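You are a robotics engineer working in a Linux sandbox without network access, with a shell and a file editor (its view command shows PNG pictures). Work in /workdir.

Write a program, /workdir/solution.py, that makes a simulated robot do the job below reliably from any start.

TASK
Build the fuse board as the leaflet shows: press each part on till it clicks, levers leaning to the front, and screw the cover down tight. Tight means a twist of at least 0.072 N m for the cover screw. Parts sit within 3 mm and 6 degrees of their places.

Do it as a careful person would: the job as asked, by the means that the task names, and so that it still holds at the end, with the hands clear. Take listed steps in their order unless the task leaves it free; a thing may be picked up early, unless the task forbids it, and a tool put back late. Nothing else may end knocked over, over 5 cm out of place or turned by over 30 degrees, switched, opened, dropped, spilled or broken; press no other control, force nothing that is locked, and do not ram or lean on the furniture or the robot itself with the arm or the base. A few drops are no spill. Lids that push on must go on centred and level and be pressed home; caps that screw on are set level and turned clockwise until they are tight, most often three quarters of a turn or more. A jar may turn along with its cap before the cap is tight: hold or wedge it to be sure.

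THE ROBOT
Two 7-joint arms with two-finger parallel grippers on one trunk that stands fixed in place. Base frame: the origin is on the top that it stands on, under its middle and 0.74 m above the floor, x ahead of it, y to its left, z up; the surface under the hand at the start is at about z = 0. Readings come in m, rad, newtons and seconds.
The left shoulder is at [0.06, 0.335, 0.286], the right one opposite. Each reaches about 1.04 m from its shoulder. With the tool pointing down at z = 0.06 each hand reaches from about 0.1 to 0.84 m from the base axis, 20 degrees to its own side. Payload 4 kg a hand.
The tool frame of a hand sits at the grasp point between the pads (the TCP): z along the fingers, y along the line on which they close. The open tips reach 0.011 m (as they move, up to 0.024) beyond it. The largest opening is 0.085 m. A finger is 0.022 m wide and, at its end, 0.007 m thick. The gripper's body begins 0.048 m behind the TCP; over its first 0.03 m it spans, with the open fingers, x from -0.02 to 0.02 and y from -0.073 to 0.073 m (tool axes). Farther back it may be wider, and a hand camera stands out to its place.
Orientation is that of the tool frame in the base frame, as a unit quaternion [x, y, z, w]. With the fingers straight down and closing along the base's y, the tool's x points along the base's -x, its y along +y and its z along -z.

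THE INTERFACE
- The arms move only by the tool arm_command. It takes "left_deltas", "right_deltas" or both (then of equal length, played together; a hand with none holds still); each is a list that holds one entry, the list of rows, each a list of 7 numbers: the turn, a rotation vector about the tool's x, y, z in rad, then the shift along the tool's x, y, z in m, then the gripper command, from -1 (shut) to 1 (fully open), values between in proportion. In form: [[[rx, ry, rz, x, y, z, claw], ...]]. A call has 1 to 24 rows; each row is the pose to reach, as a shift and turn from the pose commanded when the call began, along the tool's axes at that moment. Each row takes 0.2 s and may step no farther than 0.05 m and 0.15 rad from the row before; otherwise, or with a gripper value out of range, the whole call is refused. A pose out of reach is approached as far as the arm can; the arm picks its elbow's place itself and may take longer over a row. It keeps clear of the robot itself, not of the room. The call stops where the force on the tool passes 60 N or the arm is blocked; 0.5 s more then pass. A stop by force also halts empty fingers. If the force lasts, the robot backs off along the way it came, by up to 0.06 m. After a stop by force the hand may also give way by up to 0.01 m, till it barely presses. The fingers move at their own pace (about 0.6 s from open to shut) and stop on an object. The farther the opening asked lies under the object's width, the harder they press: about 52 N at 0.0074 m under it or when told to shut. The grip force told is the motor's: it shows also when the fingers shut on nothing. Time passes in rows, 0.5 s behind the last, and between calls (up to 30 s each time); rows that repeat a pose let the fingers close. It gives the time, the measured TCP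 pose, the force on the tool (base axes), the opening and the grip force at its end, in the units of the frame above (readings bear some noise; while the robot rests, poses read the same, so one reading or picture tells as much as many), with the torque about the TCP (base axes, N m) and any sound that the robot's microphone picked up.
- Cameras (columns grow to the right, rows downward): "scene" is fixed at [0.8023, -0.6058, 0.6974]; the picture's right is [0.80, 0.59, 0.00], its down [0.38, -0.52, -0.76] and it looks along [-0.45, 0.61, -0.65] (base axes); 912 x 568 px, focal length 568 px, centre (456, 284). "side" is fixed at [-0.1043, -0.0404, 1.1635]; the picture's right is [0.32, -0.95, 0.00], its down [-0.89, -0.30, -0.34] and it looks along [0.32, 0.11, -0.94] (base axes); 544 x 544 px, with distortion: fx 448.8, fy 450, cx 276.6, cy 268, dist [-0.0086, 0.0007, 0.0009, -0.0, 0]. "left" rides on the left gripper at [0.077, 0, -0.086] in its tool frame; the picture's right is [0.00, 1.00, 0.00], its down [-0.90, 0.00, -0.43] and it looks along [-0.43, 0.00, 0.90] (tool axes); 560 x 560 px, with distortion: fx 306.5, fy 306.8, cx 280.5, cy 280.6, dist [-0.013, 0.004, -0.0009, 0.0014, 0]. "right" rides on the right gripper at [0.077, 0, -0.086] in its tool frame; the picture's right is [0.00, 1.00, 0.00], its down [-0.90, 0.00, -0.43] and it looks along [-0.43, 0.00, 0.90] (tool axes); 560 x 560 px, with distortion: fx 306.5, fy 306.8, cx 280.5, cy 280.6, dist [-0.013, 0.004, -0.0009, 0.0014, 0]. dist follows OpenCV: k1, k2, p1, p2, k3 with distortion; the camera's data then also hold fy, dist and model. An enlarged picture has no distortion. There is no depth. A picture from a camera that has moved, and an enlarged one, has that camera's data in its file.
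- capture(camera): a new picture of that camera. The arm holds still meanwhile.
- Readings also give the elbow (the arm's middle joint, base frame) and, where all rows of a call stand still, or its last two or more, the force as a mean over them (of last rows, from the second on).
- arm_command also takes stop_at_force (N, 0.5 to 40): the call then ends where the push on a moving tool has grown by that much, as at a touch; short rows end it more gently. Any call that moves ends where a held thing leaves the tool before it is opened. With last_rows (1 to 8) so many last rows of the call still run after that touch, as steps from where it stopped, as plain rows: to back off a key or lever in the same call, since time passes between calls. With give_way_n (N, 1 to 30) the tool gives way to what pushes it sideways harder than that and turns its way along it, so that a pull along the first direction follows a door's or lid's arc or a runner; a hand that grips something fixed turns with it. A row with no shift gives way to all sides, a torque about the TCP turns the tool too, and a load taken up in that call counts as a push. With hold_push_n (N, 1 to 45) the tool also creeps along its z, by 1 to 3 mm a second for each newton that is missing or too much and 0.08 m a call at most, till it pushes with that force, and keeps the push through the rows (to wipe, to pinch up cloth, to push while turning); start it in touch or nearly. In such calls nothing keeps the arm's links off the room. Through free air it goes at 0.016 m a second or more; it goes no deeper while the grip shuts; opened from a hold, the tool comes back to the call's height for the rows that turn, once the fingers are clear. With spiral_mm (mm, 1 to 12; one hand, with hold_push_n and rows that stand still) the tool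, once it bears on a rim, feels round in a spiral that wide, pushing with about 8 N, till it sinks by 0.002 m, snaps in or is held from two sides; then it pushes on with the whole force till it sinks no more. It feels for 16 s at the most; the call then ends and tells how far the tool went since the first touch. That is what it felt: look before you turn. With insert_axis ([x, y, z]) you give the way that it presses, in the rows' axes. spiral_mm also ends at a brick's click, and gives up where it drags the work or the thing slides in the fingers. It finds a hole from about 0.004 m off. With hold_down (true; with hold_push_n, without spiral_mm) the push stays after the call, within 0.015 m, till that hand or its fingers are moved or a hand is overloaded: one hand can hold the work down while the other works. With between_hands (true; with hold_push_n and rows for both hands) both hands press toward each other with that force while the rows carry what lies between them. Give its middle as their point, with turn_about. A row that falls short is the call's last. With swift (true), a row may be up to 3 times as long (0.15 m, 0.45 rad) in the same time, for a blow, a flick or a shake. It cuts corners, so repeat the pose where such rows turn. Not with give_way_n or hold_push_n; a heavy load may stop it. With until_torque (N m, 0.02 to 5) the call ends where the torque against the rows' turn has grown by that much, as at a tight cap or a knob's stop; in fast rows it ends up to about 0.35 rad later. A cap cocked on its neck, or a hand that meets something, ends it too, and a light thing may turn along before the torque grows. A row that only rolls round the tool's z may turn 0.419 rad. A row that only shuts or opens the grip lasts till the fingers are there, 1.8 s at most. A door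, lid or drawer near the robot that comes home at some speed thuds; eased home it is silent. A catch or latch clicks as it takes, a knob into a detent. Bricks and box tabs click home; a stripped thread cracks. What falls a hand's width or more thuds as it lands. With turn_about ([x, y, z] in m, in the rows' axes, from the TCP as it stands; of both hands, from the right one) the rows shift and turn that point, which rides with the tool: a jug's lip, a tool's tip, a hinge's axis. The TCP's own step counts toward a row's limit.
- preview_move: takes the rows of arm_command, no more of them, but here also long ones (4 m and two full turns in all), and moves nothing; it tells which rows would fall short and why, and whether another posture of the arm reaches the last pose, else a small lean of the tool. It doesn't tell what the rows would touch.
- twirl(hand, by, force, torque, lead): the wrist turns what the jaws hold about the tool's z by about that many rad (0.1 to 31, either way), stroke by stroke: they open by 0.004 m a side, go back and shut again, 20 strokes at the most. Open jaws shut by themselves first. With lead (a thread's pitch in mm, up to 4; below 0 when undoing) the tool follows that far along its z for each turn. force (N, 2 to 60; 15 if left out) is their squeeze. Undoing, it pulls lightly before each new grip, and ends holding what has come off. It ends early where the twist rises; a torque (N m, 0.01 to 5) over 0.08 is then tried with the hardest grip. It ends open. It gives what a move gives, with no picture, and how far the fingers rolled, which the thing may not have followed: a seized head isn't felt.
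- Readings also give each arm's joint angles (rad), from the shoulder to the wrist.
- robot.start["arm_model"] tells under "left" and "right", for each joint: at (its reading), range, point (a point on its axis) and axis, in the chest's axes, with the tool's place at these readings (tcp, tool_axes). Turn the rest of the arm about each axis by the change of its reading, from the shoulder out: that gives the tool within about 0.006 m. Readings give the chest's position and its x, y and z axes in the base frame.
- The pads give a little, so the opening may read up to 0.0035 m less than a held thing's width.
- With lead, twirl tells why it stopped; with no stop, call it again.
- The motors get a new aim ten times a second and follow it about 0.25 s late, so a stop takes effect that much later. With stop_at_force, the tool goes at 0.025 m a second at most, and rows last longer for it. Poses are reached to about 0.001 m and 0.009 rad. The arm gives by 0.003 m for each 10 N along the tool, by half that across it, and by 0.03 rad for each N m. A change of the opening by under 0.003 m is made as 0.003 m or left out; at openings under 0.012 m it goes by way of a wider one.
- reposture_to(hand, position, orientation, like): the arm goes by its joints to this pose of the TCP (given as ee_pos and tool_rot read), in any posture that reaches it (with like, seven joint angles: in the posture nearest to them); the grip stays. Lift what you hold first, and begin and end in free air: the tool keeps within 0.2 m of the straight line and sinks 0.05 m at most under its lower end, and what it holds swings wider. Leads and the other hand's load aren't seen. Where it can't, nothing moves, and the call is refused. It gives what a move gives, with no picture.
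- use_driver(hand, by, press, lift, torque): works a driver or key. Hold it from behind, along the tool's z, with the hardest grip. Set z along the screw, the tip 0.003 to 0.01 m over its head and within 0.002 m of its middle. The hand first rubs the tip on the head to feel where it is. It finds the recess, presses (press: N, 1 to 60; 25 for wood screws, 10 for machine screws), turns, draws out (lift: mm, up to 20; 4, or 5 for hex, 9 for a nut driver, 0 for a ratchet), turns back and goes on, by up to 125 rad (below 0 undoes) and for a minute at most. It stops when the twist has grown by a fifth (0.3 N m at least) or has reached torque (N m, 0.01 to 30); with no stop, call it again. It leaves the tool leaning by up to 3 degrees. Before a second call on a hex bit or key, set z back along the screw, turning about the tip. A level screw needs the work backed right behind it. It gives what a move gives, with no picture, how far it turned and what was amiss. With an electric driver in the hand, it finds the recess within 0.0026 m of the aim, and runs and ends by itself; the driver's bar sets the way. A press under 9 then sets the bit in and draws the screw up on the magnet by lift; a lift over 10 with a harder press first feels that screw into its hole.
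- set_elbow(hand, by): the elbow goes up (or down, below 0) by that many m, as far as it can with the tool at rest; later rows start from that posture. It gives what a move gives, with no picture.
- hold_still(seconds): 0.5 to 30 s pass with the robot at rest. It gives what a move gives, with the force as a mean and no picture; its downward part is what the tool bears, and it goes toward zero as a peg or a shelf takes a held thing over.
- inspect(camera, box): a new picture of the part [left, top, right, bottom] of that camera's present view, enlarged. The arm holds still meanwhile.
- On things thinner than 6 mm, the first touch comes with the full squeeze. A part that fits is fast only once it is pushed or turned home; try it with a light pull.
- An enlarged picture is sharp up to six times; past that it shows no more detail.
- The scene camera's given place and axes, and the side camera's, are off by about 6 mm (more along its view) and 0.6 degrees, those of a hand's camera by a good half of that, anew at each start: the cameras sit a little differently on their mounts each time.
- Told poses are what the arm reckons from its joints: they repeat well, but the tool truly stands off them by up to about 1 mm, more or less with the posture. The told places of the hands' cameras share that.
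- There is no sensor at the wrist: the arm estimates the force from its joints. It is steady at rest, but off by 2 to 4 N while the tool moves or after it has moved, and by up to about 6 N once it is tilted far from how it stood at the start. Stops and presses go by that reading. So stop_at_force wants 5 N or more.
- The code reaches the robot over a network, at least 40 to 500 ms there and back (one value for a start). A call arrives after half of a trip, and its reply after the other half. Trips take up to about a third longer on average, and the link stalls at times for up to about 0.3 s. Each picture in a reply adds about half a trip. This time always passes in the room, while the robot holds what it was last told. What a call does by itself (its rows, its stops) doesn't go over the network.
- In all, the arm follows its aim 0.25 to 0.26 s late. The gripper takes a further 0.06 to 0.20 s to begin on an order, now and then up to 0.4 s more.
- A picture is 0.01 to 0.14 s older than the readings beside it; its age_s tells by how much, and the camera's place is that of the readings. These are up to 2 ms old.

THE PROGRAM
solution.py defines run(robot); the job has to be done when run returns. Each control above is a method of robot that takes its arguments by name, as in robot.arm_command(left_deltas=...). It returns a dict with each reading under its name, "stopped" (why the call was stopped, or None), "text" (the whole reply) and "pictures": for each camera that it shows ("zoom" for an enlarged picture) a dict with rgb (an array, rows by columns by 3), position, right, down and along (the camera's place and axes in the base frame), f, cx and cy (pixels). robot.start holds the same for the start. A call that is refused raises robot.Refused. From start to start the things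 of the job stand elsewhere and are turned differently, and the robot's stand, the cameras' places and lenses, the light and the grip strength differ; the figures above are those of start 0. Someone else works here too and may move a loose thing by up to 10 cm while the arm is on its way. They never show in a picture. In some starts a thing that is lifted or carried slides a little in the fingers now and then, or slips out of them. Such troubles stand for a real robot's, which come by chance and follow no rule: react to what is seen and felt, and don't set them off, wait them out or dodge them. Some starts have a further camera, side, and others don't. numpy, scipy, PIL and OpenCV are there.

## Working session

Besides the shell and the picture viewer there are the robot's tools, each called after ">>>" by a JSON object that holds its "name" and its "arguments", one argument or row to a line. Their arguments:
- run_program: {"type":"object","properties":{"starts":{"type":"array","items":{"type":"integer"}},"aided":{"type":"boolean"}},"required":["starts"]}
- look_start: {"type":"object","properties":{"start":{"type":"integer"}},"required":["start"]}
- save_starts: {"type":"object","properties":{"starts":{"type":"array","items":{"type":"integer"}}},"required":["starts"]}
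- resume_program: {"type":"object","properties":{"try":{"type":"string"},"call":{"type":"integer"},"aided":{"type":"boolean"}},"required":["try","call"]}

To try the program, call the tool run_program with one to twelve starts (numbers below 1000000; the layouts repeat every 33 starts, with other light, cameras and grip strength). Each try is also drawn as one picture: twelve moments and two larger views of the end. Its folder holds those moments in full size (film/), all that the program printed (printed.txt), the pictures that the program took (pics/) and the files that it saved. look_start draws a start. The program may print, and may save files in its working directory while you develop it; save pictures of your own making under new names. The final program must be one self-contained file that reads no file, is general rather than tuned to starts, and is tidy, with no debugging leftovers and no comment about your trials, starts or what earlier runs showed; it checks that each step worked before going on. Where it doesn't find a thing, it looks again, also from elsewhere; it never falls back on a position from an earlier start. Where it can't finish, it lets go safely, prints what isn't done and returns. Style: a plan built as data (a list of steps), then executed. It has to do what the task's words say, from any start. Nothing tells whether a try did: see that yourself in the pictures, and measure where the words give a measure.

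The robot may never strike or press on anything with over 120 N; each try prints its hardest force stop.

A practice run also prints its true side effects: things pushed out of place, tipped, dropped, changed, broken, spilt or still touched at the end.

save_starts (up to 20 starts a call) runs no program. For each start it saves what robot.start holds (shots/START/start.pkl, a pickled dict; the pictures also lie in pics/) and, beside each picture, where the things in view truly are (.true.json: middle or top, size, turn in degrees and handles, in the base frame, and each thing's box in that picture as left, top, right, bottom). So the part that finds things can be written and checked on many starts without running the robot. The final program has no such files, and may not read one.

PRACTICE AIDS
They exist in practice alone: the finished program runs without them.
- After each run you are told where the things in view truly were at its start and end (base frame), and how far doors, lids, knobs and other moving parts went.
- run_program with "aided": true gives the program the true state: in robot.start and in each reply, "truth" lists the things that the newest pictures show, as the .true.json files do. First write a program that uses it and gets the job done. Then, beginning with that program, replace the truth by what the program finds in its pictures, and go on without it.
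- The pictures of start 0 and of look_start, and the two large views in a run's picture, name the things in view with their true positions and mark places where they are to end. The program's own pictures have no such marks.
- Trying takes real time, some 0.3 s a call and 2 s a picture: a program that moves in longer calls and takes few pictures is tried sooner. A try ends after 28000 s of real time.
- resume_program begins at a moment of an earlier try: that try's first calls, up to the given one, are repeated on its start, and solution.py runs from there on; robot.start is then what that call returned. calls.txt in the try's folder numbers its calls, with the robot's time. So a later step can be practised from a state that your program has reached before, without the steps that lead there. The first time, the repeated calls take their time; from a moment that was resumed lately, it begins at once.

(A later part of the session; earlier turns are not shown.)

```bash
cd /workdir; cat src/k_fitter.py src/z_plan.py
```

```text
# ---------------------------------------------------------------- the steps of the job

HARDEST_PUSH = 52                   # newtons
TWIST = 0.16                        # N m to which the screws are done up
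SEATED = 2.4 * MM, 4 * DEG          # how far from its place a part may be seen to sit
HEAD = np.array([0, 0, 20 * MM])    # the top of a screw
SCREW_DEPTH = 13                    # mm by which a screw sinks into its hole before it is turned


class Landing:
    """Guides a thing to its berth under the eyes of both hands, measuring it against a fixed anchor."""

    def __init__(self, hands, thing, berth, anchor, span=0.11):
        self.hands, self.scout, self.thing, self.berth, self.anchor, self.span = hands, hands.scout, thing, berth, anchor, span
        self.arm, self.target = hands.bring(thing, berth)
        foot = thing.shape.skin[thing.shape.skin[:, 2] < 0.051]
        self.marks = foot[::len(foot) // 40]
        self.helper = hands.pilot.watch(self.arm, self.target, apply(self.target, self.marks))
        self.tool, self.top, self.resting = self.target @ self.arm.grip.pose, self.arm.pose[2, 3], self.arm.force

    @property
    def height(self):
        """Of the thing above its place."""
        return self.arm.pose[2, 3] - self.tool[2, 3]

    def back_out(self, reason):
        self.arm.rise(max(self.top - self.arm.pose[2, 3], 0))
        raise Snag(f"the {self.thing.name} {reason}")

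    def views(self, *arms):
        here, there = (apply(T, self.marks.mean(0)) for T in (self.thing.pose, self.target))
        return [self.scout.look(arm, (here + there) / 2, self.span + np.linalg.norm(here - there) / 2) for arm in arms if arm]

    def locate(self):
        """Finds where the held thing is, and so where the tool has to go. Gives the thing's pose."""
        if not self.arm.grips(self.arm.grip):
            self.back_out("is no longer held as it was")
        seen = self.scout.gauge(self.thing, [self.hands.see_load(self.arm)[0], *self.views(self.helper)], self.anchor, self.arm)
        self.tool = self.target @ inv(seen.pose) @ self.arm.pose
        return seen.pose

    def descend(self):
        """Takes the thing along its way, and holds it exactly at the last point of that."""
        arm, way = self.arm, self.berth.way
        self.locate()
        if not self.hands.planner.docking(arm, self.thing, arm.grip, replace(self.berth, poses=[self.target])):
            self.back_out("has slid in the fingers")
        arm.go(pose(way[0]) @ self.tool)
        arm.trim(pose(way[0]) @ self.tool)
        arm.heard = ""
        for offset in way[1:]:
            if arm.feel(pose(offset) @ self.tool, TOUCH):
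                self.back_out(f"met something {self.height / MM:.0f} mm above its place")
        self.align()

    def align(self, aside=(0, 0)):
        """Holds the thing at the last point of its way, or a little aside from that."""
        arm = self.arm
        for _ in range(3):
            offset = shift(*aside) @ pose(self.berth.way[-1])
            errors = np.abs(apply(self.locate(), self.marks) - apply(offset @ self.target, self.marks)).max(0)
            if errors.max() > 9 * MM:
                self.back_out("has slid in the fingers")
            if np.all(errors < (0.6 * MM, 0.6 * MM, 2 * MM)):
                break
            arm.play([offset @ self.tool])
            arm.trim(offset @ self.tool)
        self.resting = arm.force

    def realign(self, aside=(0, 0)):
        self.arm.rise(self.berth.way[-1][2] - self.height)
        self.align(aside)

    def touch(self, force=7, depth=5 * MM):
        """Goes straight down till it touches, aiming no lower than depth under the place."""
        self.arm.feel(raised(self.arm.pose, -self.height - depth), force, 1.5 * MM)

    def press(self):
        """Pushes straight down, ever harder, till there is a click. Tells whether there was one."""
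        arm = self.arm
        self.touch()
        for push in range(15, 2 * HARDEST_PUSH, 7):
            if "snap" in arm.heard or arm.force[2] - self.resting[2] > HARDEST_PUSH:
                break
            arm.bear(min(push, HARDEST_PUSH + 6), self.resting)
        arm.ease(self.resting)
        return "snap" in arm.heard

    def release(self):
        """Lets go, and finds how the thing then sits."""
        self.arm.ease(self.resting)
        self.hands.let_go(self.arm, self.arm.grip.width + SLACK, self.target)
        self.thing.loose, self.thing.seen = False, None
        seen = self.scout.gauge(self.thing, self.views(self.arm, self.helper), self.anchor)
        self.thing.pose = seen.pose
        return seen


class Fitter:
    def __init__(self, robot, things):
        self.things = {thing.name: thing for thing in things}
        self.arms, self.box = [Arm(robot, "left"), Arm(robot, "right")], self.things["box"]
        self.planner = Planner(self.arms, self.box, things, [(shape, np.eye(4)) for shape in mast_shapes()])
        self.pilot = Pilot(self.planner)
        self.scout = Scout(self.planner, self.pilot)
        self.hands = Hands(self.planner, self.pilot, self.scout)

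    def berth(self, place, way, twins=(UPRIGHT,), lean=17 * DEG, frame=None):
        """A berth from a place and a way in, given in mm in the frame of the box or in another one."""
        frame = self.box.pose if frame is None else frame
        return Berth([frame @ pose(np.multiply(place, MM)) @ twin for twin in twins], np.multiply(way, MM) @ self.box.pose[:3, :3].T, lean)

    def beside(self, thing, place):
        """The place of a module, moved left as far as its neighbour needs."""
        places = np.subtract(place, np.outer(np.arange(0, 2.1, 0.4), X))
        fitted = [(other.shape, other.pose) for other in self.things.values() if other.part and not other.loose and other is not self.box]
        rooms = thing.shape.clearance(self.box.pose @ np.array([pose(each * MM) for each in places]), fitted, SNUG)
        return places[np.argmax(np.minimum(rooms, -0.3 * MM))]

    def survey(self):
        self.scout.survey()

    def press_on(self, name, place, way, twins=(UPRIGHT,)):
        landing = Landing(self.hands, self.things[name], self.berth(place, way, twins), self.box)
        landing.descend()
        if not landing.press():
            landing.back_out("didn't click")
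        landing.release()

    def press_on_rail(self, name, place, way):
        self.press_on(name, self.beside(self.things[name], place), way)

    def put_on_cover(self, name, place, way):
        landing = Landing(self.hands, self.things[name], self.berth(place, way, lean=35 * DEG), self.box, span=0.19)
        landing.descend()
        landing.touch(TOUCH)
        landing.release()

    def set_screw(self, name, hole, way):
        screw, hole = self.things[name], self.things["cover"].pose @ pose(np.multiply(hole, MM))
        berth = self.berth((0, 0, 4 - SCREW_DEPTH), way, ROUND, 47 * DEG, hole)
        arm, target = self.hands.bring(screw, berth)
        error, support = self.scout.centre(arm, disc_shape(3.4), hole)
        print('hole', error[:3, 3] * 1000, support)
        tool = (error if support > 0.6 else UPRIGHT) @ target @ arm.grip.pose
        arm.go(pose(berth.way[-1]) @ tool)
        arm.seek(8, 6)
        print('in', (arm.pose - tool)[:3, 3] * 1000)
        if arm.pose[2, 3] > tool[2, 3] + 2.5 * MM or not arm.grips(arm.grip):
            arm.rise(berth.way[0][2])
            raise Snag(f"the {name} doesn't go into its hole")
        self.hands.let_go(arm, arm.grip.width + SLACK, hole @ shift(z=-SCREW_DEPTH * MM))
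        screw.loose = False
        error, support = self.scout.centre(arm, screw.shape, screw.pose)
        print('head', error[:3, 3] * 1000, support)

    def over_head(self, screw, driver, way):
        """The most upright berth in which an arm can hold the driver's tip to a screw."""
        head = apply(screw.pose, HEAD)
        for lean in (0, 3, 6, 9):
            poses = [pose(head) @ turn(unit(np.cross(Z, arm.chain.shoulder - head)) * lean * DEG) @ spun
                     for arm in self.arms[:2 if lean else 1] for spun in ROUND]
            if self.planner.finishers(driver, berth := Berth(poses, np.multiply(way, MM), 15 * DEG, let_go=False)):
                return berth
        raise Stuck(f"the {screw.name} is out of the screwdriver's reach")

    def tighten(self, name, way):
        screw, driver = self.things[name], self.things["screwdriver"]
        landing = Landing(self.hands, driver, self.over_head(screw, driver, way), self.things["cover"], span=0.05)
        landing.descend()
        self.pilot.park(self.planner.other(landing.arm))
        raise Stuck("ready")

    def put_back(self, name):
        tool = self.things[name]
        self.hands.set_down(*self.hands.bring(tool, Berth([tool.home], np.array([HOVER * Z]), 50 * DEG)))

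    def withdraw(self):
        for arm in self.arms:
            self.pilot.park(arm)


# ---------------------------------------------------------------- the plan

MODULES = {"isolator": "red", "surge module": "orange", "earth leakage trip": "black", "purple breaker": "purple",
           "blue breaker": "blue", "grey breaker": "grey", "yellow breaker": "yellow", "green breaker": "green", "blank": "dark"}
SCREWS = {"left screw": -SCREW_X, "right screw": SCREW_X}
ONTO_RAIL = [(-5, 0, 92), (-5, 0, 30), (-0.2, 0, 25), (0, 0, 11)]
TRIES = 6


def make_things():
    holder = Thing("screw holder", holder_shape((-HOLDER_X, HOLDER_X)), [UPRIGHT], bulk=holder_shape(), loose=False, part=False)
    return [Thing("box", box_shape(), [UPRIGHT], loose=False), holder, screw("left screw", holder, -HOLDER_X), screw("right screw", holder, HOLDER_X),
            Thing("leaflet", leaflet_shape(), [shift(y=-95 * MM)], bulk=leaflet_bulk(), loose=False, part=False),
            *itertools.starmap(module, MODULES.items()), bar("green bar", "green"), bar("blue bar", "blue"), busbar(), cover(), driver()]


def make_plan():
    """The steps in the leaflet's order: a label, what to do, and with what. Places are in mm in the frame of the box."""
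    plan = [("find everything", Fitter.survey, {})]
    plan += [(f"press on the {name}", Fitter.press_on, dict(name=name, place=(x, TRAY_Y, 30.5), way=[(0, 0, 60), (0, 0, 10)], twins=[UPRIGHT, HALF_TURN]))
             for name, x in (("green bar", -TRAY_X), ("blue bar", TRAY_X))]
    plan += [(f"press on the {name}", Fitter.press_on_rail, dict(name=name, place=(SLOTS[colour][0], RAIL_Y, 9), way=ONTO_RAIL))
             for name, colour in MODULES.items()]
    plan += [("press on the busbar", Fitter.press_on, dict(name="busbar", place=(-27, -52, 51.5), way=[(0, 0, 50), (0, 0, 12)])),
             ("put on the cover", Fitter.put_on_cover, dict(name="cover", place=(0, 0, 40), way=[(0, 0, 62), (0, 0, 4)]))]
    plan += [(f"set the {name} in its hole", Fitter.set_screw, dict(name=name, hole=(x, 0, 37), way=[(0, 0, 40), (0, 0, 12)]))
             for name, x in SCREWS.items()]
    plan += [(f"tighten the {name}", Fitter.tighten, dict(name=name, way=[(0, 0, 40), (0, 0, 6)])) for name in SCREWS]
    return plan + [("put the screwdriver back", Fitter.put_back, dict(name="screwdriver")), ("take the hands away", Fitter.withdraw, {})]


def carry_out(fitter, action, arguments):
    """Does one step, taking it up again after each snag."""
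    for attempt in range(TRIES):
        try:
            if attempt:
                fitter.hands.take_stock()
            return action(fitter, **arguments)
        except Snag as snag:
            print(f"  {snag}")
    raise Stuck("it went wrong too often")


def run(robot):
    fitter, plan = Fitter(robot, make_things()), make_plan()
    for index, (label, action, arguments) in enumerate(plan):
        print(label)
        try:
            carry_out(fitter, action, arguments)
        except Stuck as reason:
            print(f"Stopped: {reason}. Not done: {'; '.join(step[0] for step in plan[index:])}.")
            return
    print("The fuse board is built.")
```

```bash
cd /workdir; cat src/j_hands.py src/i_scout.py
```

```text
# ---------------------------------------------------------------- taking, passing on and setting down

TOUCH = 9                           # newtons by which the push grows when the hand meets something


class Hands:
    """Gets a thing into the grip that its berth calls for."""

    def __init__(self, planner, pilot, scout):
        self.planner, self.pilot, self.scout = planner, pilot, scout

    def holder(self, thing):
        return next((arm for arm in self.planner.arms if arm.load is thing), None)

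    def arrive(self, arm, path, alone=True):
        """Brings the tool to the start of a short path that it has to follow next."""
        if not self.pilot.travel(arm, path[0], path, alone):
            raise Snag(f"no route for the {arm.side} arm")

    def see_load(self, arm):
        """Looks at what a hand holds. Gives the view, and whether the thing could be made out in it."""
        thing, before = arm.load, arm.load.middle
        if not arm.grips(arm.grip):
            raise Snag(f"the {thing.name} is no longer held as it was")
        view = self.scout.look(arm)
        support = self.scout.sense_load(arm, view) if thing.shape.radius > 0.02 else 1
        return view, support > (0.45 if np.linalg.norm(thing.middle - before) < 4 * MM else 0.62)

    def check_load(self, arm):
        """The same in free air, where a thing that can't be made out is laid down to be taken anew. Gives the view."""
        thing, (view, clear) = arm.load, self.see_load(arm)
        if not clear:
            arm.play([arm.pose] * 2)
            if arm.grips(arm.grip):
                self.lay_down(arm)
                self.scout.search(thing)
            raise Snag(f"the {thing.name} can't be made out in the hand")
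        return view

    def approach(self, thing, holds):
        """Brings a hand over a thing for the first of the (arm, grip) that has a route, and gives that pair or None."""
        for arm, grip in itertools.islice(holds, 6):
            path, arm.claw = descent(thing.pose @ grip.pose), grip.ready
            if self.pilot.travel(arm, path[0], path):
                return arm, grip
        return None

    def pick(self, thing, arm, grip):
        """Takes the thing over which the hand hovers."""
        for _ in range(3):
            before = thing.pose
            if not self.scout.respot(arm, thing):
                self.scout.search(thing)
            distance, angle = gap(before, thing.pose)
            tool = thing.pose @ grip.pose
            if gap(arm.pose, raised(tool, HOVER))[0] > 0.02 or angle > 0.3 or self.planner.fits(arm, thing, thing.pose, grip) == math.inf:
                raise Snag(f"the {thing.name} is not as it was")
            arm.go(raised(tool, HOVER))
            if distance < 5 * MM:
                break
        if arm.feel(tool, TOUCH) and arm.pose[2, 3] > tool[2, 3] + 2.5 * MM:
            arm.go(raised(tool, HOVER))
            raise Snag(f"the hand met something over the {thing.name}")
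        arm.set_claw(0)
        if not arm.grips(grip):
            width = arm.opening
            arm.set_claw(max(grip.ready, width + SLACK))
            arm.go(raised(tool, HOVER))
            raise Snag(f"the fingers shut to {width:.0f} mm at the {thing.name}")
        thing.nest, thing.home = None, thing.pose if thing.home is None else thing.home
        arm.hold(thing, grip)
        arm.go(raised(arm.pose, HOVER), 0.012)
        self.check_load(arm)

    def let_go(self, arm, opening, at):
        """Leaves the held thing at a pose, and rises clear of it."""
        thing = arm.load
        arm.hold(None, None)
        thing.pose = at
        arm.set_claw(opening)
        arm.rise(HOVER)

    def set_down(self, arm, at):
        """Sets the held thing on the bench."""
        thing = arm.load
        self.arrive(arm, descent(at @ arm.grip.pose))
        self.scout.review(self.check_load(arm), thing)
        tool = at @ arm.grip.pose
        if not self.scout.vacant(thing, at) or gripper_shape(arm.grip.width).lowest(tool) < 0:
            raise Snag(f"the {thing.name} can't be set down as planned")
        arm.go(raised(tool, HOVER))
        resting = arm.force
        if not arm.feel(raised(tool, 6 * MM), TOUCH):
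            arm.feel(raised(tool, -3 * MM), 5, 1.2 * MM)
        if arm.pose[2, 3] > tool[2, 3] + 5 * MM:
            arm.go(raised(tool, HOVER))
            raise Snag(f"something is under the {thing.name}")
        arm.ease(resting)
        self.let_go(arm, arm.grip.ready, at)
        if not self.scout.respot(arm, thing):
            self.scout.search(thing)

    def lay_down(self, arm):
        """Lowers what a hand holds, however it sits there, till it touches a free part of the bench, and lets go."""
        thing = arm.load
        for tool in itertools.islice(self.planner.clearings(arm), 5):
            top = raised(tool, thing.shape.radius + HOVER)
            if np.allclose(tool[:2], arm.pose[:2]) or self.pilot.travel(arm, top, through([top, tool])):
                resting = arm.force
                arm.feel(tool, 6)
                arm.ease(resting)
                return self.let_go(arm, FULL_OPENING, thing.pose)
        raise Stuck(f"there is no place to set the {thing.name} down")

    def hand_over(self, giver, meeting):
        thing, taker, grip = giver.load, self.planner.other(giver), meeting.grip
        self.arrive(giver, advance(meeting.pose @ giver.grip.pose)[::-1])
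        taker.claw = grip.ready
        self.arrive(taker, advance(thing.pose @ grip.pose), alone=False)
        giver.play([giver.pose])
        self.check_load(giver)
        if not self.planner.compatible(giver.grip, grip, 2 * SNUG):
            raise Snag(f"the {thing.name} has slid too far to be handed over")
        frame, starts = pose(thing.middle, taker.pose[:3, :3]), steps(x=(-3.5, 0, 3.5), y=(-3, 0, 3))
        tool = best_fit(thing.shape, thing.pose, [self.scout.look(taker)], frame, np.repeat([1.5 * MM, 0.01], 3), starts, ()).pose @ grip.pose
        taker.go(clear := tool @ shift(z=-STANDOFF))
        if not taker.feel(tool, TOUCH):
            taker.set_claw(0)
        if taker.claw or not taker.grips(grip):
            taker.set_claw(grip.ready)
            taker.go(clear)
            raise Snag(f"the {taker.side} hand didn't get hold of the {thing.name}")
        giver.set_claw(giver.grip.ready)
        giver.hold(None, None)
        taker.hold(thing, grip)
        giver.go(giver.pose @ shift(z=-STANDOFF), 0.015)

    def clear_away(self, blocker, thing):
        """Moves a part that is in the way to a free place well away from a thing."""
        everyway = [(arm, grip, grip.cost) for arm in self.planner.arms for grip in blocker.grips]
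        if not (hold := self.approach(blocker, (hold[:2] for hold in self.planner.holds(blocker, blocker.pose, everyway)))):
            raise Stuck(f"the {blocker.name} is in the way and can't be reached")
        self.pick(blocker, *hold)
        self.put_aside(hold[0], thing.middle)

    def put_aside(self, arm, away_from=None):
        everyway = [(each, grip, grip.cost) for each in self.planner.arms for grip in arm.load.grips]
        if (at := self.planner.stopover(arm, thing := arm.load, arm.grip, everyway, away_from)) is not None:
            return self.set_down(arm, at)
        self.lay_down(arm)
        self.scout.search(thing)

    def bring(self, thing, berth):
        """Ends with the thing held over its berth. Gives the arm, and the pose that the thing is to get."""
        planner = self.planner
        for arm in planner.arms:
            if arm.load not in (None, thing):
                self.put_aside(arm)
        finishers = planner.finishers(thing, berth)
        for _ in range(12):
            if not (arm := self.holder(thing)):
                if hold := self.approach(thing, planner.first_holds(thing, finishers)):
                    self.pick(thing, *hold)
                elif blocker := planner.blocker(thing):
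                    self.clear_away(blocker, thing)
                else:
                    self.scout.search(thing)
                    raise Snag(f"no way to take the {thing.name} is found")
            elif docking := planner.docking(arm, thing, arm.grip, berth):
                self.arrive(arm, berth.path(docking[1] @ arm.grip.pose))
                self.check_load(arm)
                if planner.docking(arm, thing, arm.grip, replace(berth, poses=[docking[1]])):
                    return arm, docking[1]
            elif meeting := planner.meeting(arm, thing, arm.grip, finishers):
                self.hand_over(arm, meeting)
            elif (at := planner.stopover(arm, thing, arm.grip, finishers)) is not None \
                    or (at := planner.stopover(arm, thing, arm.grip, planner.passers(thing, finishers))) is not None:
                self.set_down(arm, at)
            else:
                self.put_aside(arm)
        raise Snag(f"the {thing.name} doesn't get into a good grip")

    def take_stock(self):
        """After a snag: finds out whether what was held still is."""
        for arm in self.planner.arms:
            arm.play([arm.pose] * 2)
            if (thing := arm.load) and not arm.grips(arm.grip):
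                if arm.opening > 3:
                    self.lay_down(arm)
                arm.hold(None, None)
                arm.set_claw(FULL_OPENING)
                self.scout.search(thing)


# ---------------------------------------------------------------- looking

SURVEY_FLOOR = 0.41                 # till the bench is known, the hands stay above this
WIDE_VIEWS = [                      # arm, camera's place, what it looks at, heading in degrees
    (1, (0.38, -0.13, 0.55), (0.2, -0.13, 0), 20), (1, (0.47, -0.22, 0.55), (0.5, -0.22, 0), 10),
    (1, (0.42, -0.43, 0.55), (0.3, -0.38, 0), -15), (0, (0.4, 0.52, 0.55), (0.22, 0.54, 0), 25),
    (0, (0.46, 0.42, 0.55), (0.48, 0.42, 0), 10), (0, (0.4, 0.13, 0.55), (0.24, 0.13, 0), -25),
    (0, (0.55, 0.08, 0.57), (0.78, 0, 0), -20)]
FOUND = 0.33                        # the grade from which a sighting counts
TRUST = 0.06                        # by how much a new idea of a thing's pose has to beat the old one
RAW_SPREAD = np.array([8 * MM, 8 * MM, 8 * MM, 0.02, 0.02, 0.04])       # the errors of a view before calibration
VIEW_SPREAD = np.array([1.5 * MM, 1.5 * MM, MM, 0.004, 0.004, 0.006])   # and after it
GRIP_SPREAD = np.array([3 * MM, 0.8 * MM, 3 * MM, 0.012, 0.1, 0.012])
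PLACE_SPREAD = np.array([2 * MM, 1.5 * MM, 2 * MM, 0.015, 0.03, 0.015])


class Scout:
    """Keeps the poses of the things up to date from the hands' pictures."""

    def __init__(self, planner, pilot):
        self.planner, self.pilot, self.box = planner, pilot, planner.box

    def look(self, arm, at=None, span=0.0):
        """A view from an arm's camera; enlarged to span around a point, if one is given."""
        robot = [body for each in self.planner.arms for body in each.bodies()] + [(shape, np.eye(4)) for shape in mast_shapes()]
        return View(arm.picture(at, span), arm.pose @ arm.camera, arm.mount, robot)

    def vacant(self, thing, at, *without):
        """Whether a thing at a pose would be clear of all else that is known."""
        others = [(shape.envelope, T) for shape, T in self.planner.bodies(thing, *without)]
        return thing.shape.clearance(at[None], others, SNUG)[0] > -3.5 * MM

    def note(self, thing, seen):
        thing.pose, thing.seen = seen.pose, seen
        for other in self.planner.things:
            if other.nest and other.nest[0] is thing:
                other.pose = seen.pose @ other.nest[1]

    def find(self, things, areas, views, fallen=True):
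        """Searches areas (view, middle, span) for things and gives each its best sighting that is vacant. Tells those found."""
        sightings, bodies = [], self.planner.bodies(*things)
        for view, middle, span in areas:
            plans = cache(partial(Plan, view, middle=middle, span=span, bodies=bodies))
            for thing in things:
                for template in thing.templates[:None if fallen else len(thing.rests)]:
                    known = [(thing.pose, TRUST)] if thing.pose is not None and thing.template_at(thing.pose) is template else []
                    for guess, trust in known + [(guess, 0) for guess in plans(template.cell).search(template, 3)]:
                        if self.vacant(thing, guess, *things) and not any(
                                other is thing and np.all(np.less(gap(guess, seen.pose), (2 * template.cell, 0.12))) for _, seen, other in sightings):
                            seen = examine(template, guess, views, bodies, 2 * template.cell)
                            sightings.append((seen.grade + trust, seen, thing))
        missing = list(things)
        for _, seen, thing in sorted(sightings, key=lambda entry: -entry[0]):
            if thing in missing and seen.grade > FOUND and self.vacant(thing, seen.pose, *missing):
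                self.note(thing, seen)
                missing.remove(thing)
        return [thing for thing in things if thing not in missing]

    def refine(self, thing, views):
        """Fits a thing that has been found more closely, and checks which way round it is."""
        bodies, middle = self.planner.bodies(thing), pose(thing.shape.middle)
        seen = examine(thing.seen.template, thing.pose, views, bodies, 3 * MM)
        if template := thing.template_at(turned := seen.pose @ middle @ HALF_TURN @ inv(middle)):
            if (other := examine(template, turned, views, bodies, 3 * MM)).grade > seen.grade + TRUST:
                seen = other
        if seen.grade > FOUND:
            self.note(thing, seen)
        return seen

    def sight(self, thing, view, spread, reaches):
        """A fixed thing as one view shows it, with all the errors of that view."""
        return fit(thing.shape, thing.pose, [view], thing.pose, spread, reaches, self.planner.bodies(thing))

    def calibrate(self, views):
        """Finds how the cameras truly sit on the hands, from (arm, view) of the box."""
        for reaches in ((10 * MM, 6 * MM, 3 * MM, 2 * MM), (3 * MM, 2 * MM, MM)):
            fits = [(arm, view, self.sight(self.box, view, RAW_SPREAD, reaches)) for arm, view in views
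                    if view.shows(apply(self.box.pose, self.box.shape.vertices)).mean() > 0.6]
            sightings = [(arm.side, view.told, inv(view.pose) @ seen.pose, seen.doubt) for arm, view, seen in fits if seen.support > 0.45]
            self.box.pose = calibrate(self.box.pose, sightings, {arm.side: arm.mount for arm in self.planner.arms})

    def fence(self):
        """Keeps the hands from the board behind the things and the wall at their side, and notes where the bench surely is."""
        points = np.vstack([apply(T, shape.vertices) for shape, T in self.planner.bodies()[len(self.planner.fixtures):]] + [np.zeros(3)])
        self.planner.bench = ConvexHull(points[:, :2]).equations
        local = apply(inv(self.box.pose), points[:-1]) / MM
        back, left = max(local[:, 1].max(), 400), local[:, 0].min() - 150
        self.planner.fixtures += [(Shape([solid]), self.box.pose) for solid in (
            block("", both(1500), (back, back + 200), (0, SURVEY_FLOOR / MM)), block("", (left - 300, left), both(1500), (0, 1500)))]
        self.planner.floor = 0.0

    def survey(self):
        """Finds all things from above and calibrates the cameras on the box."""
        planner, arms, areas, views = self.planner, self.planner.arms, [], []
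        for arm in arms:
            arm.claw = FULL_OPENING
            arm.rise(max(SURVEY_FLOOR + 0.04 - arm.pose[2, 3], 0))
        planner.floor = SURVEY_FLOOR

        def take(arm, target):
            views.append((arm, view := self.look(arm)))
            areas.append((view, np.array(target), 0.32))

        for index, eye, target, heading in WIDE_VIEWS:
            if self.pilot.travel(arms[index], eye_pose(eye, target, heading * DEG)):
                take(arms[index], target)
        for view, middle, span in areas:
            last = self.box.seen
            if self.find([self.box], [(view, middle, span)], [view]) and last and last.grade * last.shown > self.box.seen.grade * self.box.seen.shown:
                self.box.pose, self.box.seen = last.pose, last
        if self.box.pose is None:
            raise Stuck("the box can't be found")
        self.calibrate(views)
        leaflet, *others = sorted((thing for thing in planner.things if thing is not self.box and thing.rests), key=lambda thing: -thing.shape.radius)
        behind = apply(self.box.pose, (0, 0.32, 0.1))
        if arm := self.pilot.overlook(arms, behind, 0.52):
            take(arm, behind)
        if not self.find([leaflet], [(view, behind, 0.18) for _, view in views[-4:]], [view for _, view in views]):
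            self.search(leaflet, behind)
        for group in (others[:1], others[1:]):
            self.find(group, areas, [view for _, view in views], fallen=False)
        self.fence()
        for arm in arms:
            bearing = math.atan2(*(self.box.middle - arm.chain.shoulder)[1::-1])
            for angle in (-85, 85, 0):
                if self.pilot.overlook([arm], self.box.middle, 0.25, bearing + (angle + np.array([0, -15, 15])) * DEG):
                    views.append((arm, self.look(arm)))
        self.calibrate(views)
        for thing in others:
            if thing.pose is None:
                self.search(thing)
            else:
                self.refine(thing, [view for _, view in views])

    def search(self, thing, start=None):
        """Looks for a thing from many places, first near to start or to where it was last."""
        if start is None:
            start = np.median([each.middle for each in ([thing] if thing.pose is not None else self.planner.things) if each.pose is not None], axis=0)
        thing.pose = thing.nest = None
        places, bench = grid(*(np.arange(low, high, 0.2) for low, high in BENCH.T), [0.02]), self.planner.bench
        if bench is not None:
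            places = places[(places[:, :2] @ bench[:, :2].T + bench[:, 2]).max(1) < 0.12]
        for place in [start * (1, 1, 0) + 0.02 * Z, *places[np.argsort(np.linalg.norm(places - start, axis=1))]]:
            if arm := self.pilot.overlook([arm for arm in self.planner.arms if not arm.load], place, 0.28 + 1.2 * thing.shape.radius):
                view = self.look(arm)
                self.review(view, thing)
                if self.find([thing], [(view, place, 0.22)], [view]):
                    self.refine(thing, [view])
                    return
        raise Stuck(f"the {thing.name} can't be found")

    def review(self, view, *without):
        """Checks the loose things that a view shows, and follows those that have been moved."""
        for thing in self.planner.things:
            if thing.loose and thing.pose is not None and thing.seen and thing not in without and view.shows(thing.middle[None])[0]:
                here = examine(thing.seen.template, thing.pose, [view], self.planner.bodies(thing), 3 * MM)
                if here.shown > 0.7 and here.grade < 0.7 * FOUND:
                    before = thing.seen
                    if self.find([thing], [(view, thing.middle, 0.13)], [view]) and thing.seen.grade < 1.5 * FOUND:
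                        self.note(thing, before)

    def respot(self, arm, thing):
        """Looks at a thing on the bench anew. Tells whether it is in the picture."""
        view = self.look(arm)
        self.review(view, thing)
        if not thing.nest:
            return bool(self.find([thing], [(view, thing.middle, 0.12)], [view])) and self.refine(thing, [view]).shown > 0.4
        self.refine(thing.nest[0], [view])
        seen = fit(thing.shape, thing.pose, [self.look(arm, thing.middle, 0.04)], thing.pose, VIEW_SPREAD * (1, 1, 0, 0, 0, 0),
                   (2 * MM, MM, MM / 2), self.planner.bodies(thing))
        thing.pose = seen.pose
        return seen.support > 0.35

    def centre(self, arm, shape, at):
        """Finds a small round thing at a known height. Gives its shift from a pose, and how well the view bears that out."""
        view = self.look(arm, apply(at, shape.middle), 0.03)
        seen = best_fit(shape, at, [view], pose(at[:3, 3]), np.array([1.5, 1.5, 0, 0, 0, 0]) * MM, steps(x=(-2, 0, 2), y=(-2, 0, 2)), ())
        return seen.pose @ inv(at), seen.support

    def sense_load(self, arm, view):
        """Finds how a held thing sits between the pads. Tells how well the view bears that out."""
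        thing = arm.load
        settle = partial(best_fit, thing.shape, thing.pose, [view], arm.pads, GRIP_SPREAD, bodies=self.planner.bodies(thing))
        seen = settle(steps(x=(-5, 0, 5), z=(-5, 0, 5)))
        if seen.support < 0.66:
            seen = settle(steps(x=np.arange(-14, 15, 7), z=np.arange(-14, 15, 7), pitch=np.arange(-24, 25, 12)))
        arm.hold(thing, replace(arm.grip, pose=inv(seen.pose) @ arm.pose))
        return seen.support

    def anchor(self, view, thing):
        """Shifts a view so that a fixed thing shows where it is known to be. Gives the shift; None if too little of it shows."""
        seen = self.sight(thing, view, VIEW_SPREAD, (4 * MM, 2 * MM, MM, MM / 2))
        if seen.support < 0.4 or np.linalg.det(seen.doubt) > np.prod(VIEW_SPREAD ** 2) / 500:
            return None
        view.told = (error := thing.pose @ inv(seen.pose)) @ view.told
        return error

    def gauge(self, thing, views, anchor, holder=None):
        """Fits a thing, held or in place, as views show it against a fixed one. The first view is the holder's, if there is one."""
        errors = [self.anchor(view, anchor) for view in views]
        own = errors[0] if holder and errors[0] is not None else np.eye(4)
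        frame = own @ holder.pads if holder else thing.pose @ pose(thing.shape.middle)
        seen = best_fit(thing.shape, own @ thing.pose, [view for view, error in zip(views, errors) if error is not None], frame,
                        PLACE_SPREAD, [*steps(x=(0, -3, 3)), *steps(z=(-3, 3))], self.planner.bodies(thing))
        if own is errors[0]:
            holder.hold(thing, replace(holder.grip, pose=inv(seen.pose) @ own @ holder.pose))
        return seen
```

```bash
cd /workdir; cat src/e_things.py src/f_arm.py src/h_pilot.py
```

```text
# ---------------------------------------------------------------- the things, how they lie and how they can be held

UPRIGHT = np.eye(4)
HALF_TURN = turn(Z * math.pi)
ROUND = [turn(Z * angle * DEG) for angle in range(0, 360, 15)]


@dataclass
class Grip:
    pose: np.ndarray                # the tool in the frame of the thing
    width: int                      # mm between the pads when they hold
    ready: int                      # mm between them before and after
    cost: float


@dataclass(eq=False)
class Thing:
    name: str
    shape: Shape
    rests: list                     # the ways in which it usually lies on the bench
    grips: list = field(default_factory=list)
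    tumbles: list = ()              # the ways in which it may lie after a fall
    bulk: Shape = None              # what to keep clear of, where that is more than its shape
    pose: np.ndarray = None
    loose: bool = True
    part: bool = True               # of the fuse board, so that it needn't stay where it is
    seen: Sighting = None           # how it was last found on the bench
    home: np.ndarray = None         # where it lay when it was first picked up
    nest: tuple = None              # the thing in which it stands, and its pose in that

    @cached_property
    def templates(self):
        return [Template(self.shape, rest) for rest in (*self.rests, *self.tumbles)]

    def template_at(self, at):
        """The template for the way up that the thing has at a pose, or None."""
        return next((template for template in self.templates if at[2, :3] @ template.rest[2, :3] > 0.9), None)

    @property
    def middle(self):
        return apply(self.pose, self.shape.middle)


def grips(tip, closing, approach, leans, width, spare, cost=0.0):
    """Grips whose fingertips reach down to tip (mm), leaning both ways about the closing axis, the camera on either side."""
    found = []
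    for lean, k in itertools.product(sorted({*leans, *(-lean for lean in leans)}), (1, -1)):
        z = spin(closing, lean * DEG) @ approach
        aside = z - (z @ approach) * approach
        place = tip + 12 * aside - 9.5 * np.linalg.norm(aside) * approach - fingertip(width) * z
        found.append(Grip(pose(place * MM, np.column_stack([np.cross(k * closing, z), k * closing, z])),
                          width, width + spare, cost + (lean / 50) ** 2))
    return found


def lying(shape, axis, degrees):
    """The pose of a shape that is tipped about an axis and lies on the bench, its middle over the origin."""
    tipped = turn(axis * degrees * DEG) @ pose(-shape.middle)
    return raised(tipped, -shape.lowest(tipped))


def module(name, colour):
    shape, width = module_shape(colour), SLOTS[colour][1]
    nose = [grip for x in (0, -6, 6) for grip in grips((x, 0, 52.5), Y, -Z, range(0, 91, 15), 45, 15, abs(x) / 20)]
    sides = [grip for approach in spin(X, np.arange(8) * 45 * DEG) @ Z
             for grip in grips((0, 0, 36) + 5 * approach, X, approach, (0,), width * PITCH, 15, 1.5)]
    ends = [grip for y in (-35, 35) for k in (-1, 1) for grip in grips((k * (shape.high[0] / MM - 4), y, 25), Z, k * X, (0,), 50, 15, 2.5)]
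    flat, endwise = ([lying(shape, axis, k * 90) for k in (-1, 1)] for axis in (Y, X))
    rests, tumbles = ([UPRIGHT, *flat], endwise) if width > 1 else ([UPRIGHT], flat + endwise)
    return Thing(name, shape, rests, nose + sides + ends, tumbles)


def bar(name, colour):
    shape = bar_shape(colour)
    brass = [grip for x in (0, -8, 8, -16, 16) for grip in grips((x, 0, 18.3), Y, -Z, (0, 15), 9, 20, abs(x) / 30)]
    side = [grip for x in (-28, 28) for k in (-1, 1) for grip in grips((x, -5.5 * k, 12.2), Z, -k * Y, (0, 20, 40), 25, 20)]
    base = [grip for x in (-26, 26) for grip in grips((x, 0, 11), Y, Z, (0, 20), 16, 18, 1)]
    return Thing(name, shape, [lying(shape, X, 90)], brass + side + base, [UPRIGHT, lying(shape, X, 180)])


def busbar():
    shape = busbar_shape()
    top = [grip for x in (0, -18, 18) for grip in grips((x, -9.85, 11), Y, -Z, (0, 15, 30, 42, 53, 62), 10, 10, abs(x) / 20)]
    edge = [grip for x in (-36, 36) for grip in grips((x, -12.5, 9.5), Z, -Y, (0, 20), 19, 16, 1)]
    under = [grip for x in (-36, 36) for grip in grips((x, -9.85, 6.5), Y, Z, (0, 20), 10, 10, 1)]
    return Thing("busbar", shape, [UPRIGHT], top + edge + under, [lying(shape, X, 90), lying(shape, X, 180)])


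def cover():
    return Thing("cover", cover_shape(), [UPRIGHT], grips((0, RAIL_Y, 39), Y, -Z, range(0, 61, 15), 56, 18))


def screw(name, holder, x):
    shape = screw_shape()
    head = [replace(grip, pose=spun @ grip.pose) for spun in ROUND[:12] for grip in grips((0, 0, 14), Y, -Z, (0, 15, 30, 45), 9, 13)]
    aslant = grips((-2, 0, 18), Y, -X, (35, 45, 55, 65), 9, 13, 1)
    return Thing(name, shape, [], head + aslant, [lying(shape, -Y, 83)], nest=(holder, shift(x * MM, 0, 6 * MM)))


def driver():
    across = [replace(grip, pose=turn(Z * roll * DEG) @ grip.pose) for roll in (0, -10, 10, -20, 20)
              for grip in grips((abs(roll) / 4 - 8, 0, 116), Y, -X, (0, 20, 40), 26, 11, abs(roll) / 25)]
    behind = [replace(grip, pose=spun @ grip.pose) for spun in ROUND[:12:3] for grip in grips((0, 0, 148), Y, -Z, (0,), 33, 22)]
    return Thing("screwdriver", driver_shape(), [shift(z=11.5 * MM) @ turn(-Y * 86 * DEG) @ shift(z=-102 * MM)], across + behind, part=False)


# ---------------------------------------------------------------- one arm of the robot

ROW_SHIFT, ROW_TURN = 0.042, 0.13
CALL_SHIFT, CALL_TURN = 0.45, 1.5   # beyond these, the rows of one call get too inexact
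PARKED = np.array([12 * DEG, 0.25, 0, 1.0, 0, 1.3, 0])
GIVE = 0.3 * MM                     # how far the arm gives for each newton


class Snag(Exception):
    """Something went otherwise than planned; the step can be taken up again from how things now stand."""


class Stuck(Exception):
    """The job can't be finished."""


class Arm:
    def __init__(self, robot, side):
        self.robot, self.side = robot, side
        start = robot.start
        self.chain = Chain(start["arm_model"][side], pose(start["chest position"], np.array(start["chest axes"]).T))
        self.shapes = link_shapes(self.chain)
        self.outward = np.sign(self.chain.shoulder[1])
        self.parked = PARKED * self.chain.signs * np.where(np.arange(7) == 0, self.outward, 1)
        self.mount = np.zeros(6)
        self.load = self.grip = None
        self.claw, self.heard = FULL_OPENING, ""
        self.read(start)
        self.lens = start["pictures"][side]
        axes = np.column_stack([self.lens[name] for name in ("right", "down", "along")])
        self.camera = inv(self.pose) @ pose(self.lens["position"], Rotation.from_matrix(axes).as_matrix())

    def read(self, reply):
        self.pose = pose(reply[self.side + "_ee_pos"], Rotation.from_quat(reply[self.side + "_tool_rot"]).as_matrix())
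        self.q = np.array(reply[self.side + "_joint angles"])
        self.force = np.array(reply[self.side + "_ft_force"])
        self.opening, self.squeeze = reply[self.side + "_opening"] / MM, reply[self.side + "_gripper_force"]
        self.heard += str(reply.get("heard") or "")
        if self.load:
            self.load.pose = self.pose @ inv(self.grip.pose)
        return reply

    def call(self, control, **arguments):
        try:
            return self.read(getattr(self.robot, control)(**arguments))
        except self.robot.Refused as refusal:
            raise Snag(f"{control} was refused: {refusal}") from refusal

    def hold(self, thing, grip):
        self.load, self.grip = thing, grip
        if thing:
            thing.pose = self.pose @ inv(grip.pose)

    @property
    def pads(self):
        """The tool's frame, moved to where the pads hold."""
        return self.pose @ shift(z=(fingertip(self.grip.width) - 8) * MM)

    def grips(self, grip):
        """Whether the fingers press on something that is as wide as a grip."""
        return self.squeeze > 8 and -4.5 < self.opening - grip.width < 3

    def links(self, q):
        """The arm's links as bodies, for one posture or for many."""
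        frames = self.chain.links(q)
        return list(zip(self.shapes, (np.eye(4), *(frames[..., joint, :, :] for joint in (1, 3, 5)))))

    def bodies(self):
        return [(gripper_shape(round(np.clip(self.opening, 0, FULL_OPENING))), self.pose), *self.links(self.q)]

    def play(self, poses, **options):
        """Takes the tool through poses, a row for each. Tells why it was stopped on the way, if it was."""
        stopped, poses = None, list(poses)
        while poses and not stopped:
            poses[:1] = line(self.pose, poses[0], ROW_SHIFT + 3 * MM, ROW_TURN + 0.008)
            steps = [inv(self.pose) @ T for T in poses[:24]]
            rows = [[*rotvec(step), *step[:3, 3], 2 * self.claw / FULL_OPENING - 1] for step in steps]
            rows = list(itertools.takewhile(lambda row: math.hypot(*row[:3]) < CALL_TURN and math.hypot(*row[3:6]) < CALL_SHIFT, rows))
            stopped = self.call("arm_command", **{self.side + "_deltas": [np.array(rows).tolist()]}, **options)["stopped"]
            if not stopped and np.any(np.greater(gap(self.pose, poses[len(rows) - 1]), (0.02, 0.1))):
                stopped = "it fell short"
            poses = poses[len(rows):]
        return stopped

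    def run(self, poses):
        """A move through free air, which has to arrive."""
        for rows in (poses, poses[-1:]):
            if stopped := self.play(rows):
                raise Snag(f"the {self.side} arm was stopped: {stopped}")
            if np.all(np.less(gap(self.pose, poses[-1]), (4 * MM, 0.04))):
                return
        raise Snag(f"the {self.side} arm fell short")

    def trim(self, goal):
        """Works off what the joints' friction leaves of a move, unless something is in the way."""
        resting = self.force
        for _ in range(4):
            if np.abs(self.pose - goal)[:2, 3].max() > 0.35 * MM and np.linalg.norm(self.force - resting) < 5:
                self.play([goal])

    def go(self, goal, step=0.025):
        self.run(line(self.pose, goal, step))

    def feel(self, goal, force, step=4 * MM):
        """Moves toward goal slowly. Tells whether the tool met something on the way."""
        return bool(self.play(line(self.pose, goal, step), stop_at_force=force))

    def bear(self, push, resting):
        """Shifts the aim so that the force on the tool, over what it read at rest, comes nearer to a push straight down."""
        self.play([pose((self.force - resting - push * Z) * GIVE) @ self.pose])

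    def ease(self, resting):
        """Lets a downward push go, without leaving the place."""
        for _ in range(6):
            if self.force[2] - resting[2] > 4:
                self.bear(0, resting)

    def seek(self, force, width):
        """Presses straight down, and feels round in a spiral where it doesn't sink."""
        self.play([self.pose] * 2, hold_push_n=force, spiral_mm=width, insert_axis=(-self.pose[2, :3]).tolist())

    def rise(self, height):
        """Goes straight up, also from where it presses on something."""
        self.play(line(self.pose, raised(self.pose, height), 0.015))

    def set_claw(self, opening):
        self.claw = min(opening, FULL_OPENING)
        self.play([self.pose] * 2)

    def reposture(self, goal, posture):
        self.call("reposture_to", hand=self.side, position=goal[:3, 3].tolist(), like=posture.tolist(),
                  orientation=Rotation.from_matrix(goal[:3, :3]).as_quat().tolist())

    def picture(self, point=None, span=0.0):
        """A new picture of the hand's camera: whole, or enlarged to a span on each side of a point."""
        if point is None:
            return self.robot.capture(camera=self.side)["pictures"][self.side]
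        whole = View(self.lens, self.pose @ self.camera, self.mount)
        half = np.clip(span / whole.grain(point), whole.size / 12, whole.size / 2)
        middle = np.clip(whole.project(point), half, whole.size - half)
        return self.robot.inspect(camera=self.side, box=[round(v) for v in (*middle - half, *middle + half)])["pictures"]["zoom"]


# ---------------------------------------------------------------- moving about

ALL_ROUND = np.arange(12) * 30 * DEG
WATCH_DISTANCE = 0.28


def sight_lines(tilt, count):
    """Directions all round that are tilt degrees off the vertical."""
    return spin(Z, np.arange(count) * 2 * math.pi / count) @ spin(Y, tilt * DEG) @ -Z


def eye_pose(eye, target, heading):
    """The tool pose from which the hand's camera, on the side of heading, sees target well clear of the fingers."""
    ahead = unit(np.subtract(target, eye))
    side = unit(np.cross(ahead, (math.cos(heading), math.sin(heading), 0)))
    return pose(eye, np.column_stack([np.cross(side, ahead), side, ahead])) @ turn(Y * 8 * DEG) @ pose(-CAMERA)


class Pilot:
    """Takes the arms along planned routes, one at a time."""

    def __init__(self, planner):
        self.planner = planner
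        self.trails = {arm: [] for arm in planner.arms}

    def drive(self, arm, goal, then=()):
        """Tells whether there was a route."""
        if (rows := self.planner.route(arm, goal, then)) is None:
            return False
        if len(rows) > 6:
            self.trails[arm] = [*rows[-2::-1], arm.pose]
        arm.run(rows)
        return True

    def retrace(self, arm):
        """Backs out of a tight place by the way that the arm came."""
        trail, self.trails[arm] = self.trails[arm], []
        if trail and gap(arm.pose, trail[0])[0] < 0.05:
            arm.run([*line(arm.pose, trail[0], 0.02), *trail])

    def park(self, arm):
        """Takes an arm up and aside, and straightens out its joints if they have wound up."""
        goal = arm.chain.tool(arm.parked)
        if gap(arm.pose, goal)[0] > 0.02 and not self.drive(arm, goal):
            self.retrace(arm)
            if not self.drive(arm, goal):
                arm.rise(max(0.42 - arm.pose[2, 3], 0))
        if np.abs(arm.q - arm.parked).max() > 0.7 and arm.pose[2, 3] > 0.38:
            arm.reposture(goal, arm.parked)

    def travel(self, arm, goal, then=(), alone=True):
        """Brings the tool to goal, the other arm out of the way first. Tells whether there was a route."""
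        if alone:
            self.park(self.planner.other(arm))
        if self.drive(arm, goal, then):
            return True
        self.park(arm)
        return self.drive(arm, goal, then)

    def aim(self, arms, target, distance, sights, headings=ALL_ROUND, busy=()):
        """Brings one of the arms' cameras to see target along the best of the (direction, cost). Gives that arm, or None."""
        planner, bodies = self.planner, self.planner.bodies() + list(busy)
        tools = np.array([eye_pose(target - distance * sight, target, heading) for sight, _ in sights for heading in headings])
        roomy = planner.room(gripper_shape(FULL_OPENING), tools, bodies, 0.03) >= 0.03
        tools, costs = tools[roomy], np.repeat([cost for _, cost in sights], len(headings))[roomy]
        ranks = sorted((cost, i, k) for i, arm in enumerate(arms) for cost, k in planner.ranked(arm, tools, costs))
        reachable = ((arms[i], tools[k]) for _, i, k in ranks[:150] if planner.reaches(arms[i], tools[k:k + 1], busy=busy))
        return next((arm for arm, tool in itertools.islice(reachable, 3) if self.travel(arm, tool, alone=not busy)), None)

    def overlook(self, arms, target, distance, headings=ALL_ROUND):
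        """The same, from above."""
        sights = [(-Z, 0.0)] + [(sight, tilt / 40) for tilt in (20, 40) for sight in sight_lines(tilt, 8)]
        return self.aim(arms, target, distance, sights, headings)

    def watch(self, worker, at, marks):
        """Brings the idle arm's camera to see points on the worker's load at a pose, from where the worker's own can't judge them."""
        tool, target = at @ worker.grip.pose, marks.mean(0)
        along = worker.chain.follow(worker.q, line(worker.pose, tool, 0.02))
        down = [(gripper_shape(worker.grip.width + SLACK), tool), *worker.links(worker.q if along is None else along[-1])]
        own, bodies = unit(target - apply(tool, CAMERA)), self.planner.bodies(worker.load) + down
        sights = [(sight, 5 * (1 - in_sight(target - WATCH_DISTANCE * sight, marks, bodies).mean())
                   + 2 * (sight @ tool[:3, 0]) ** 2 + 2 * (sight @ own) ** 2) for tilt in (35, 50, 65) for sight in sight_lines(tilt, 16)]
        helper = self.planner.other(worker)
        helper.claw = FULL_OPENING
        return self.aim([helper], target, WATCH_DISTANCE, sights, busy=[*worker.bodies(), *down, (worker.load.shape, at)])
```

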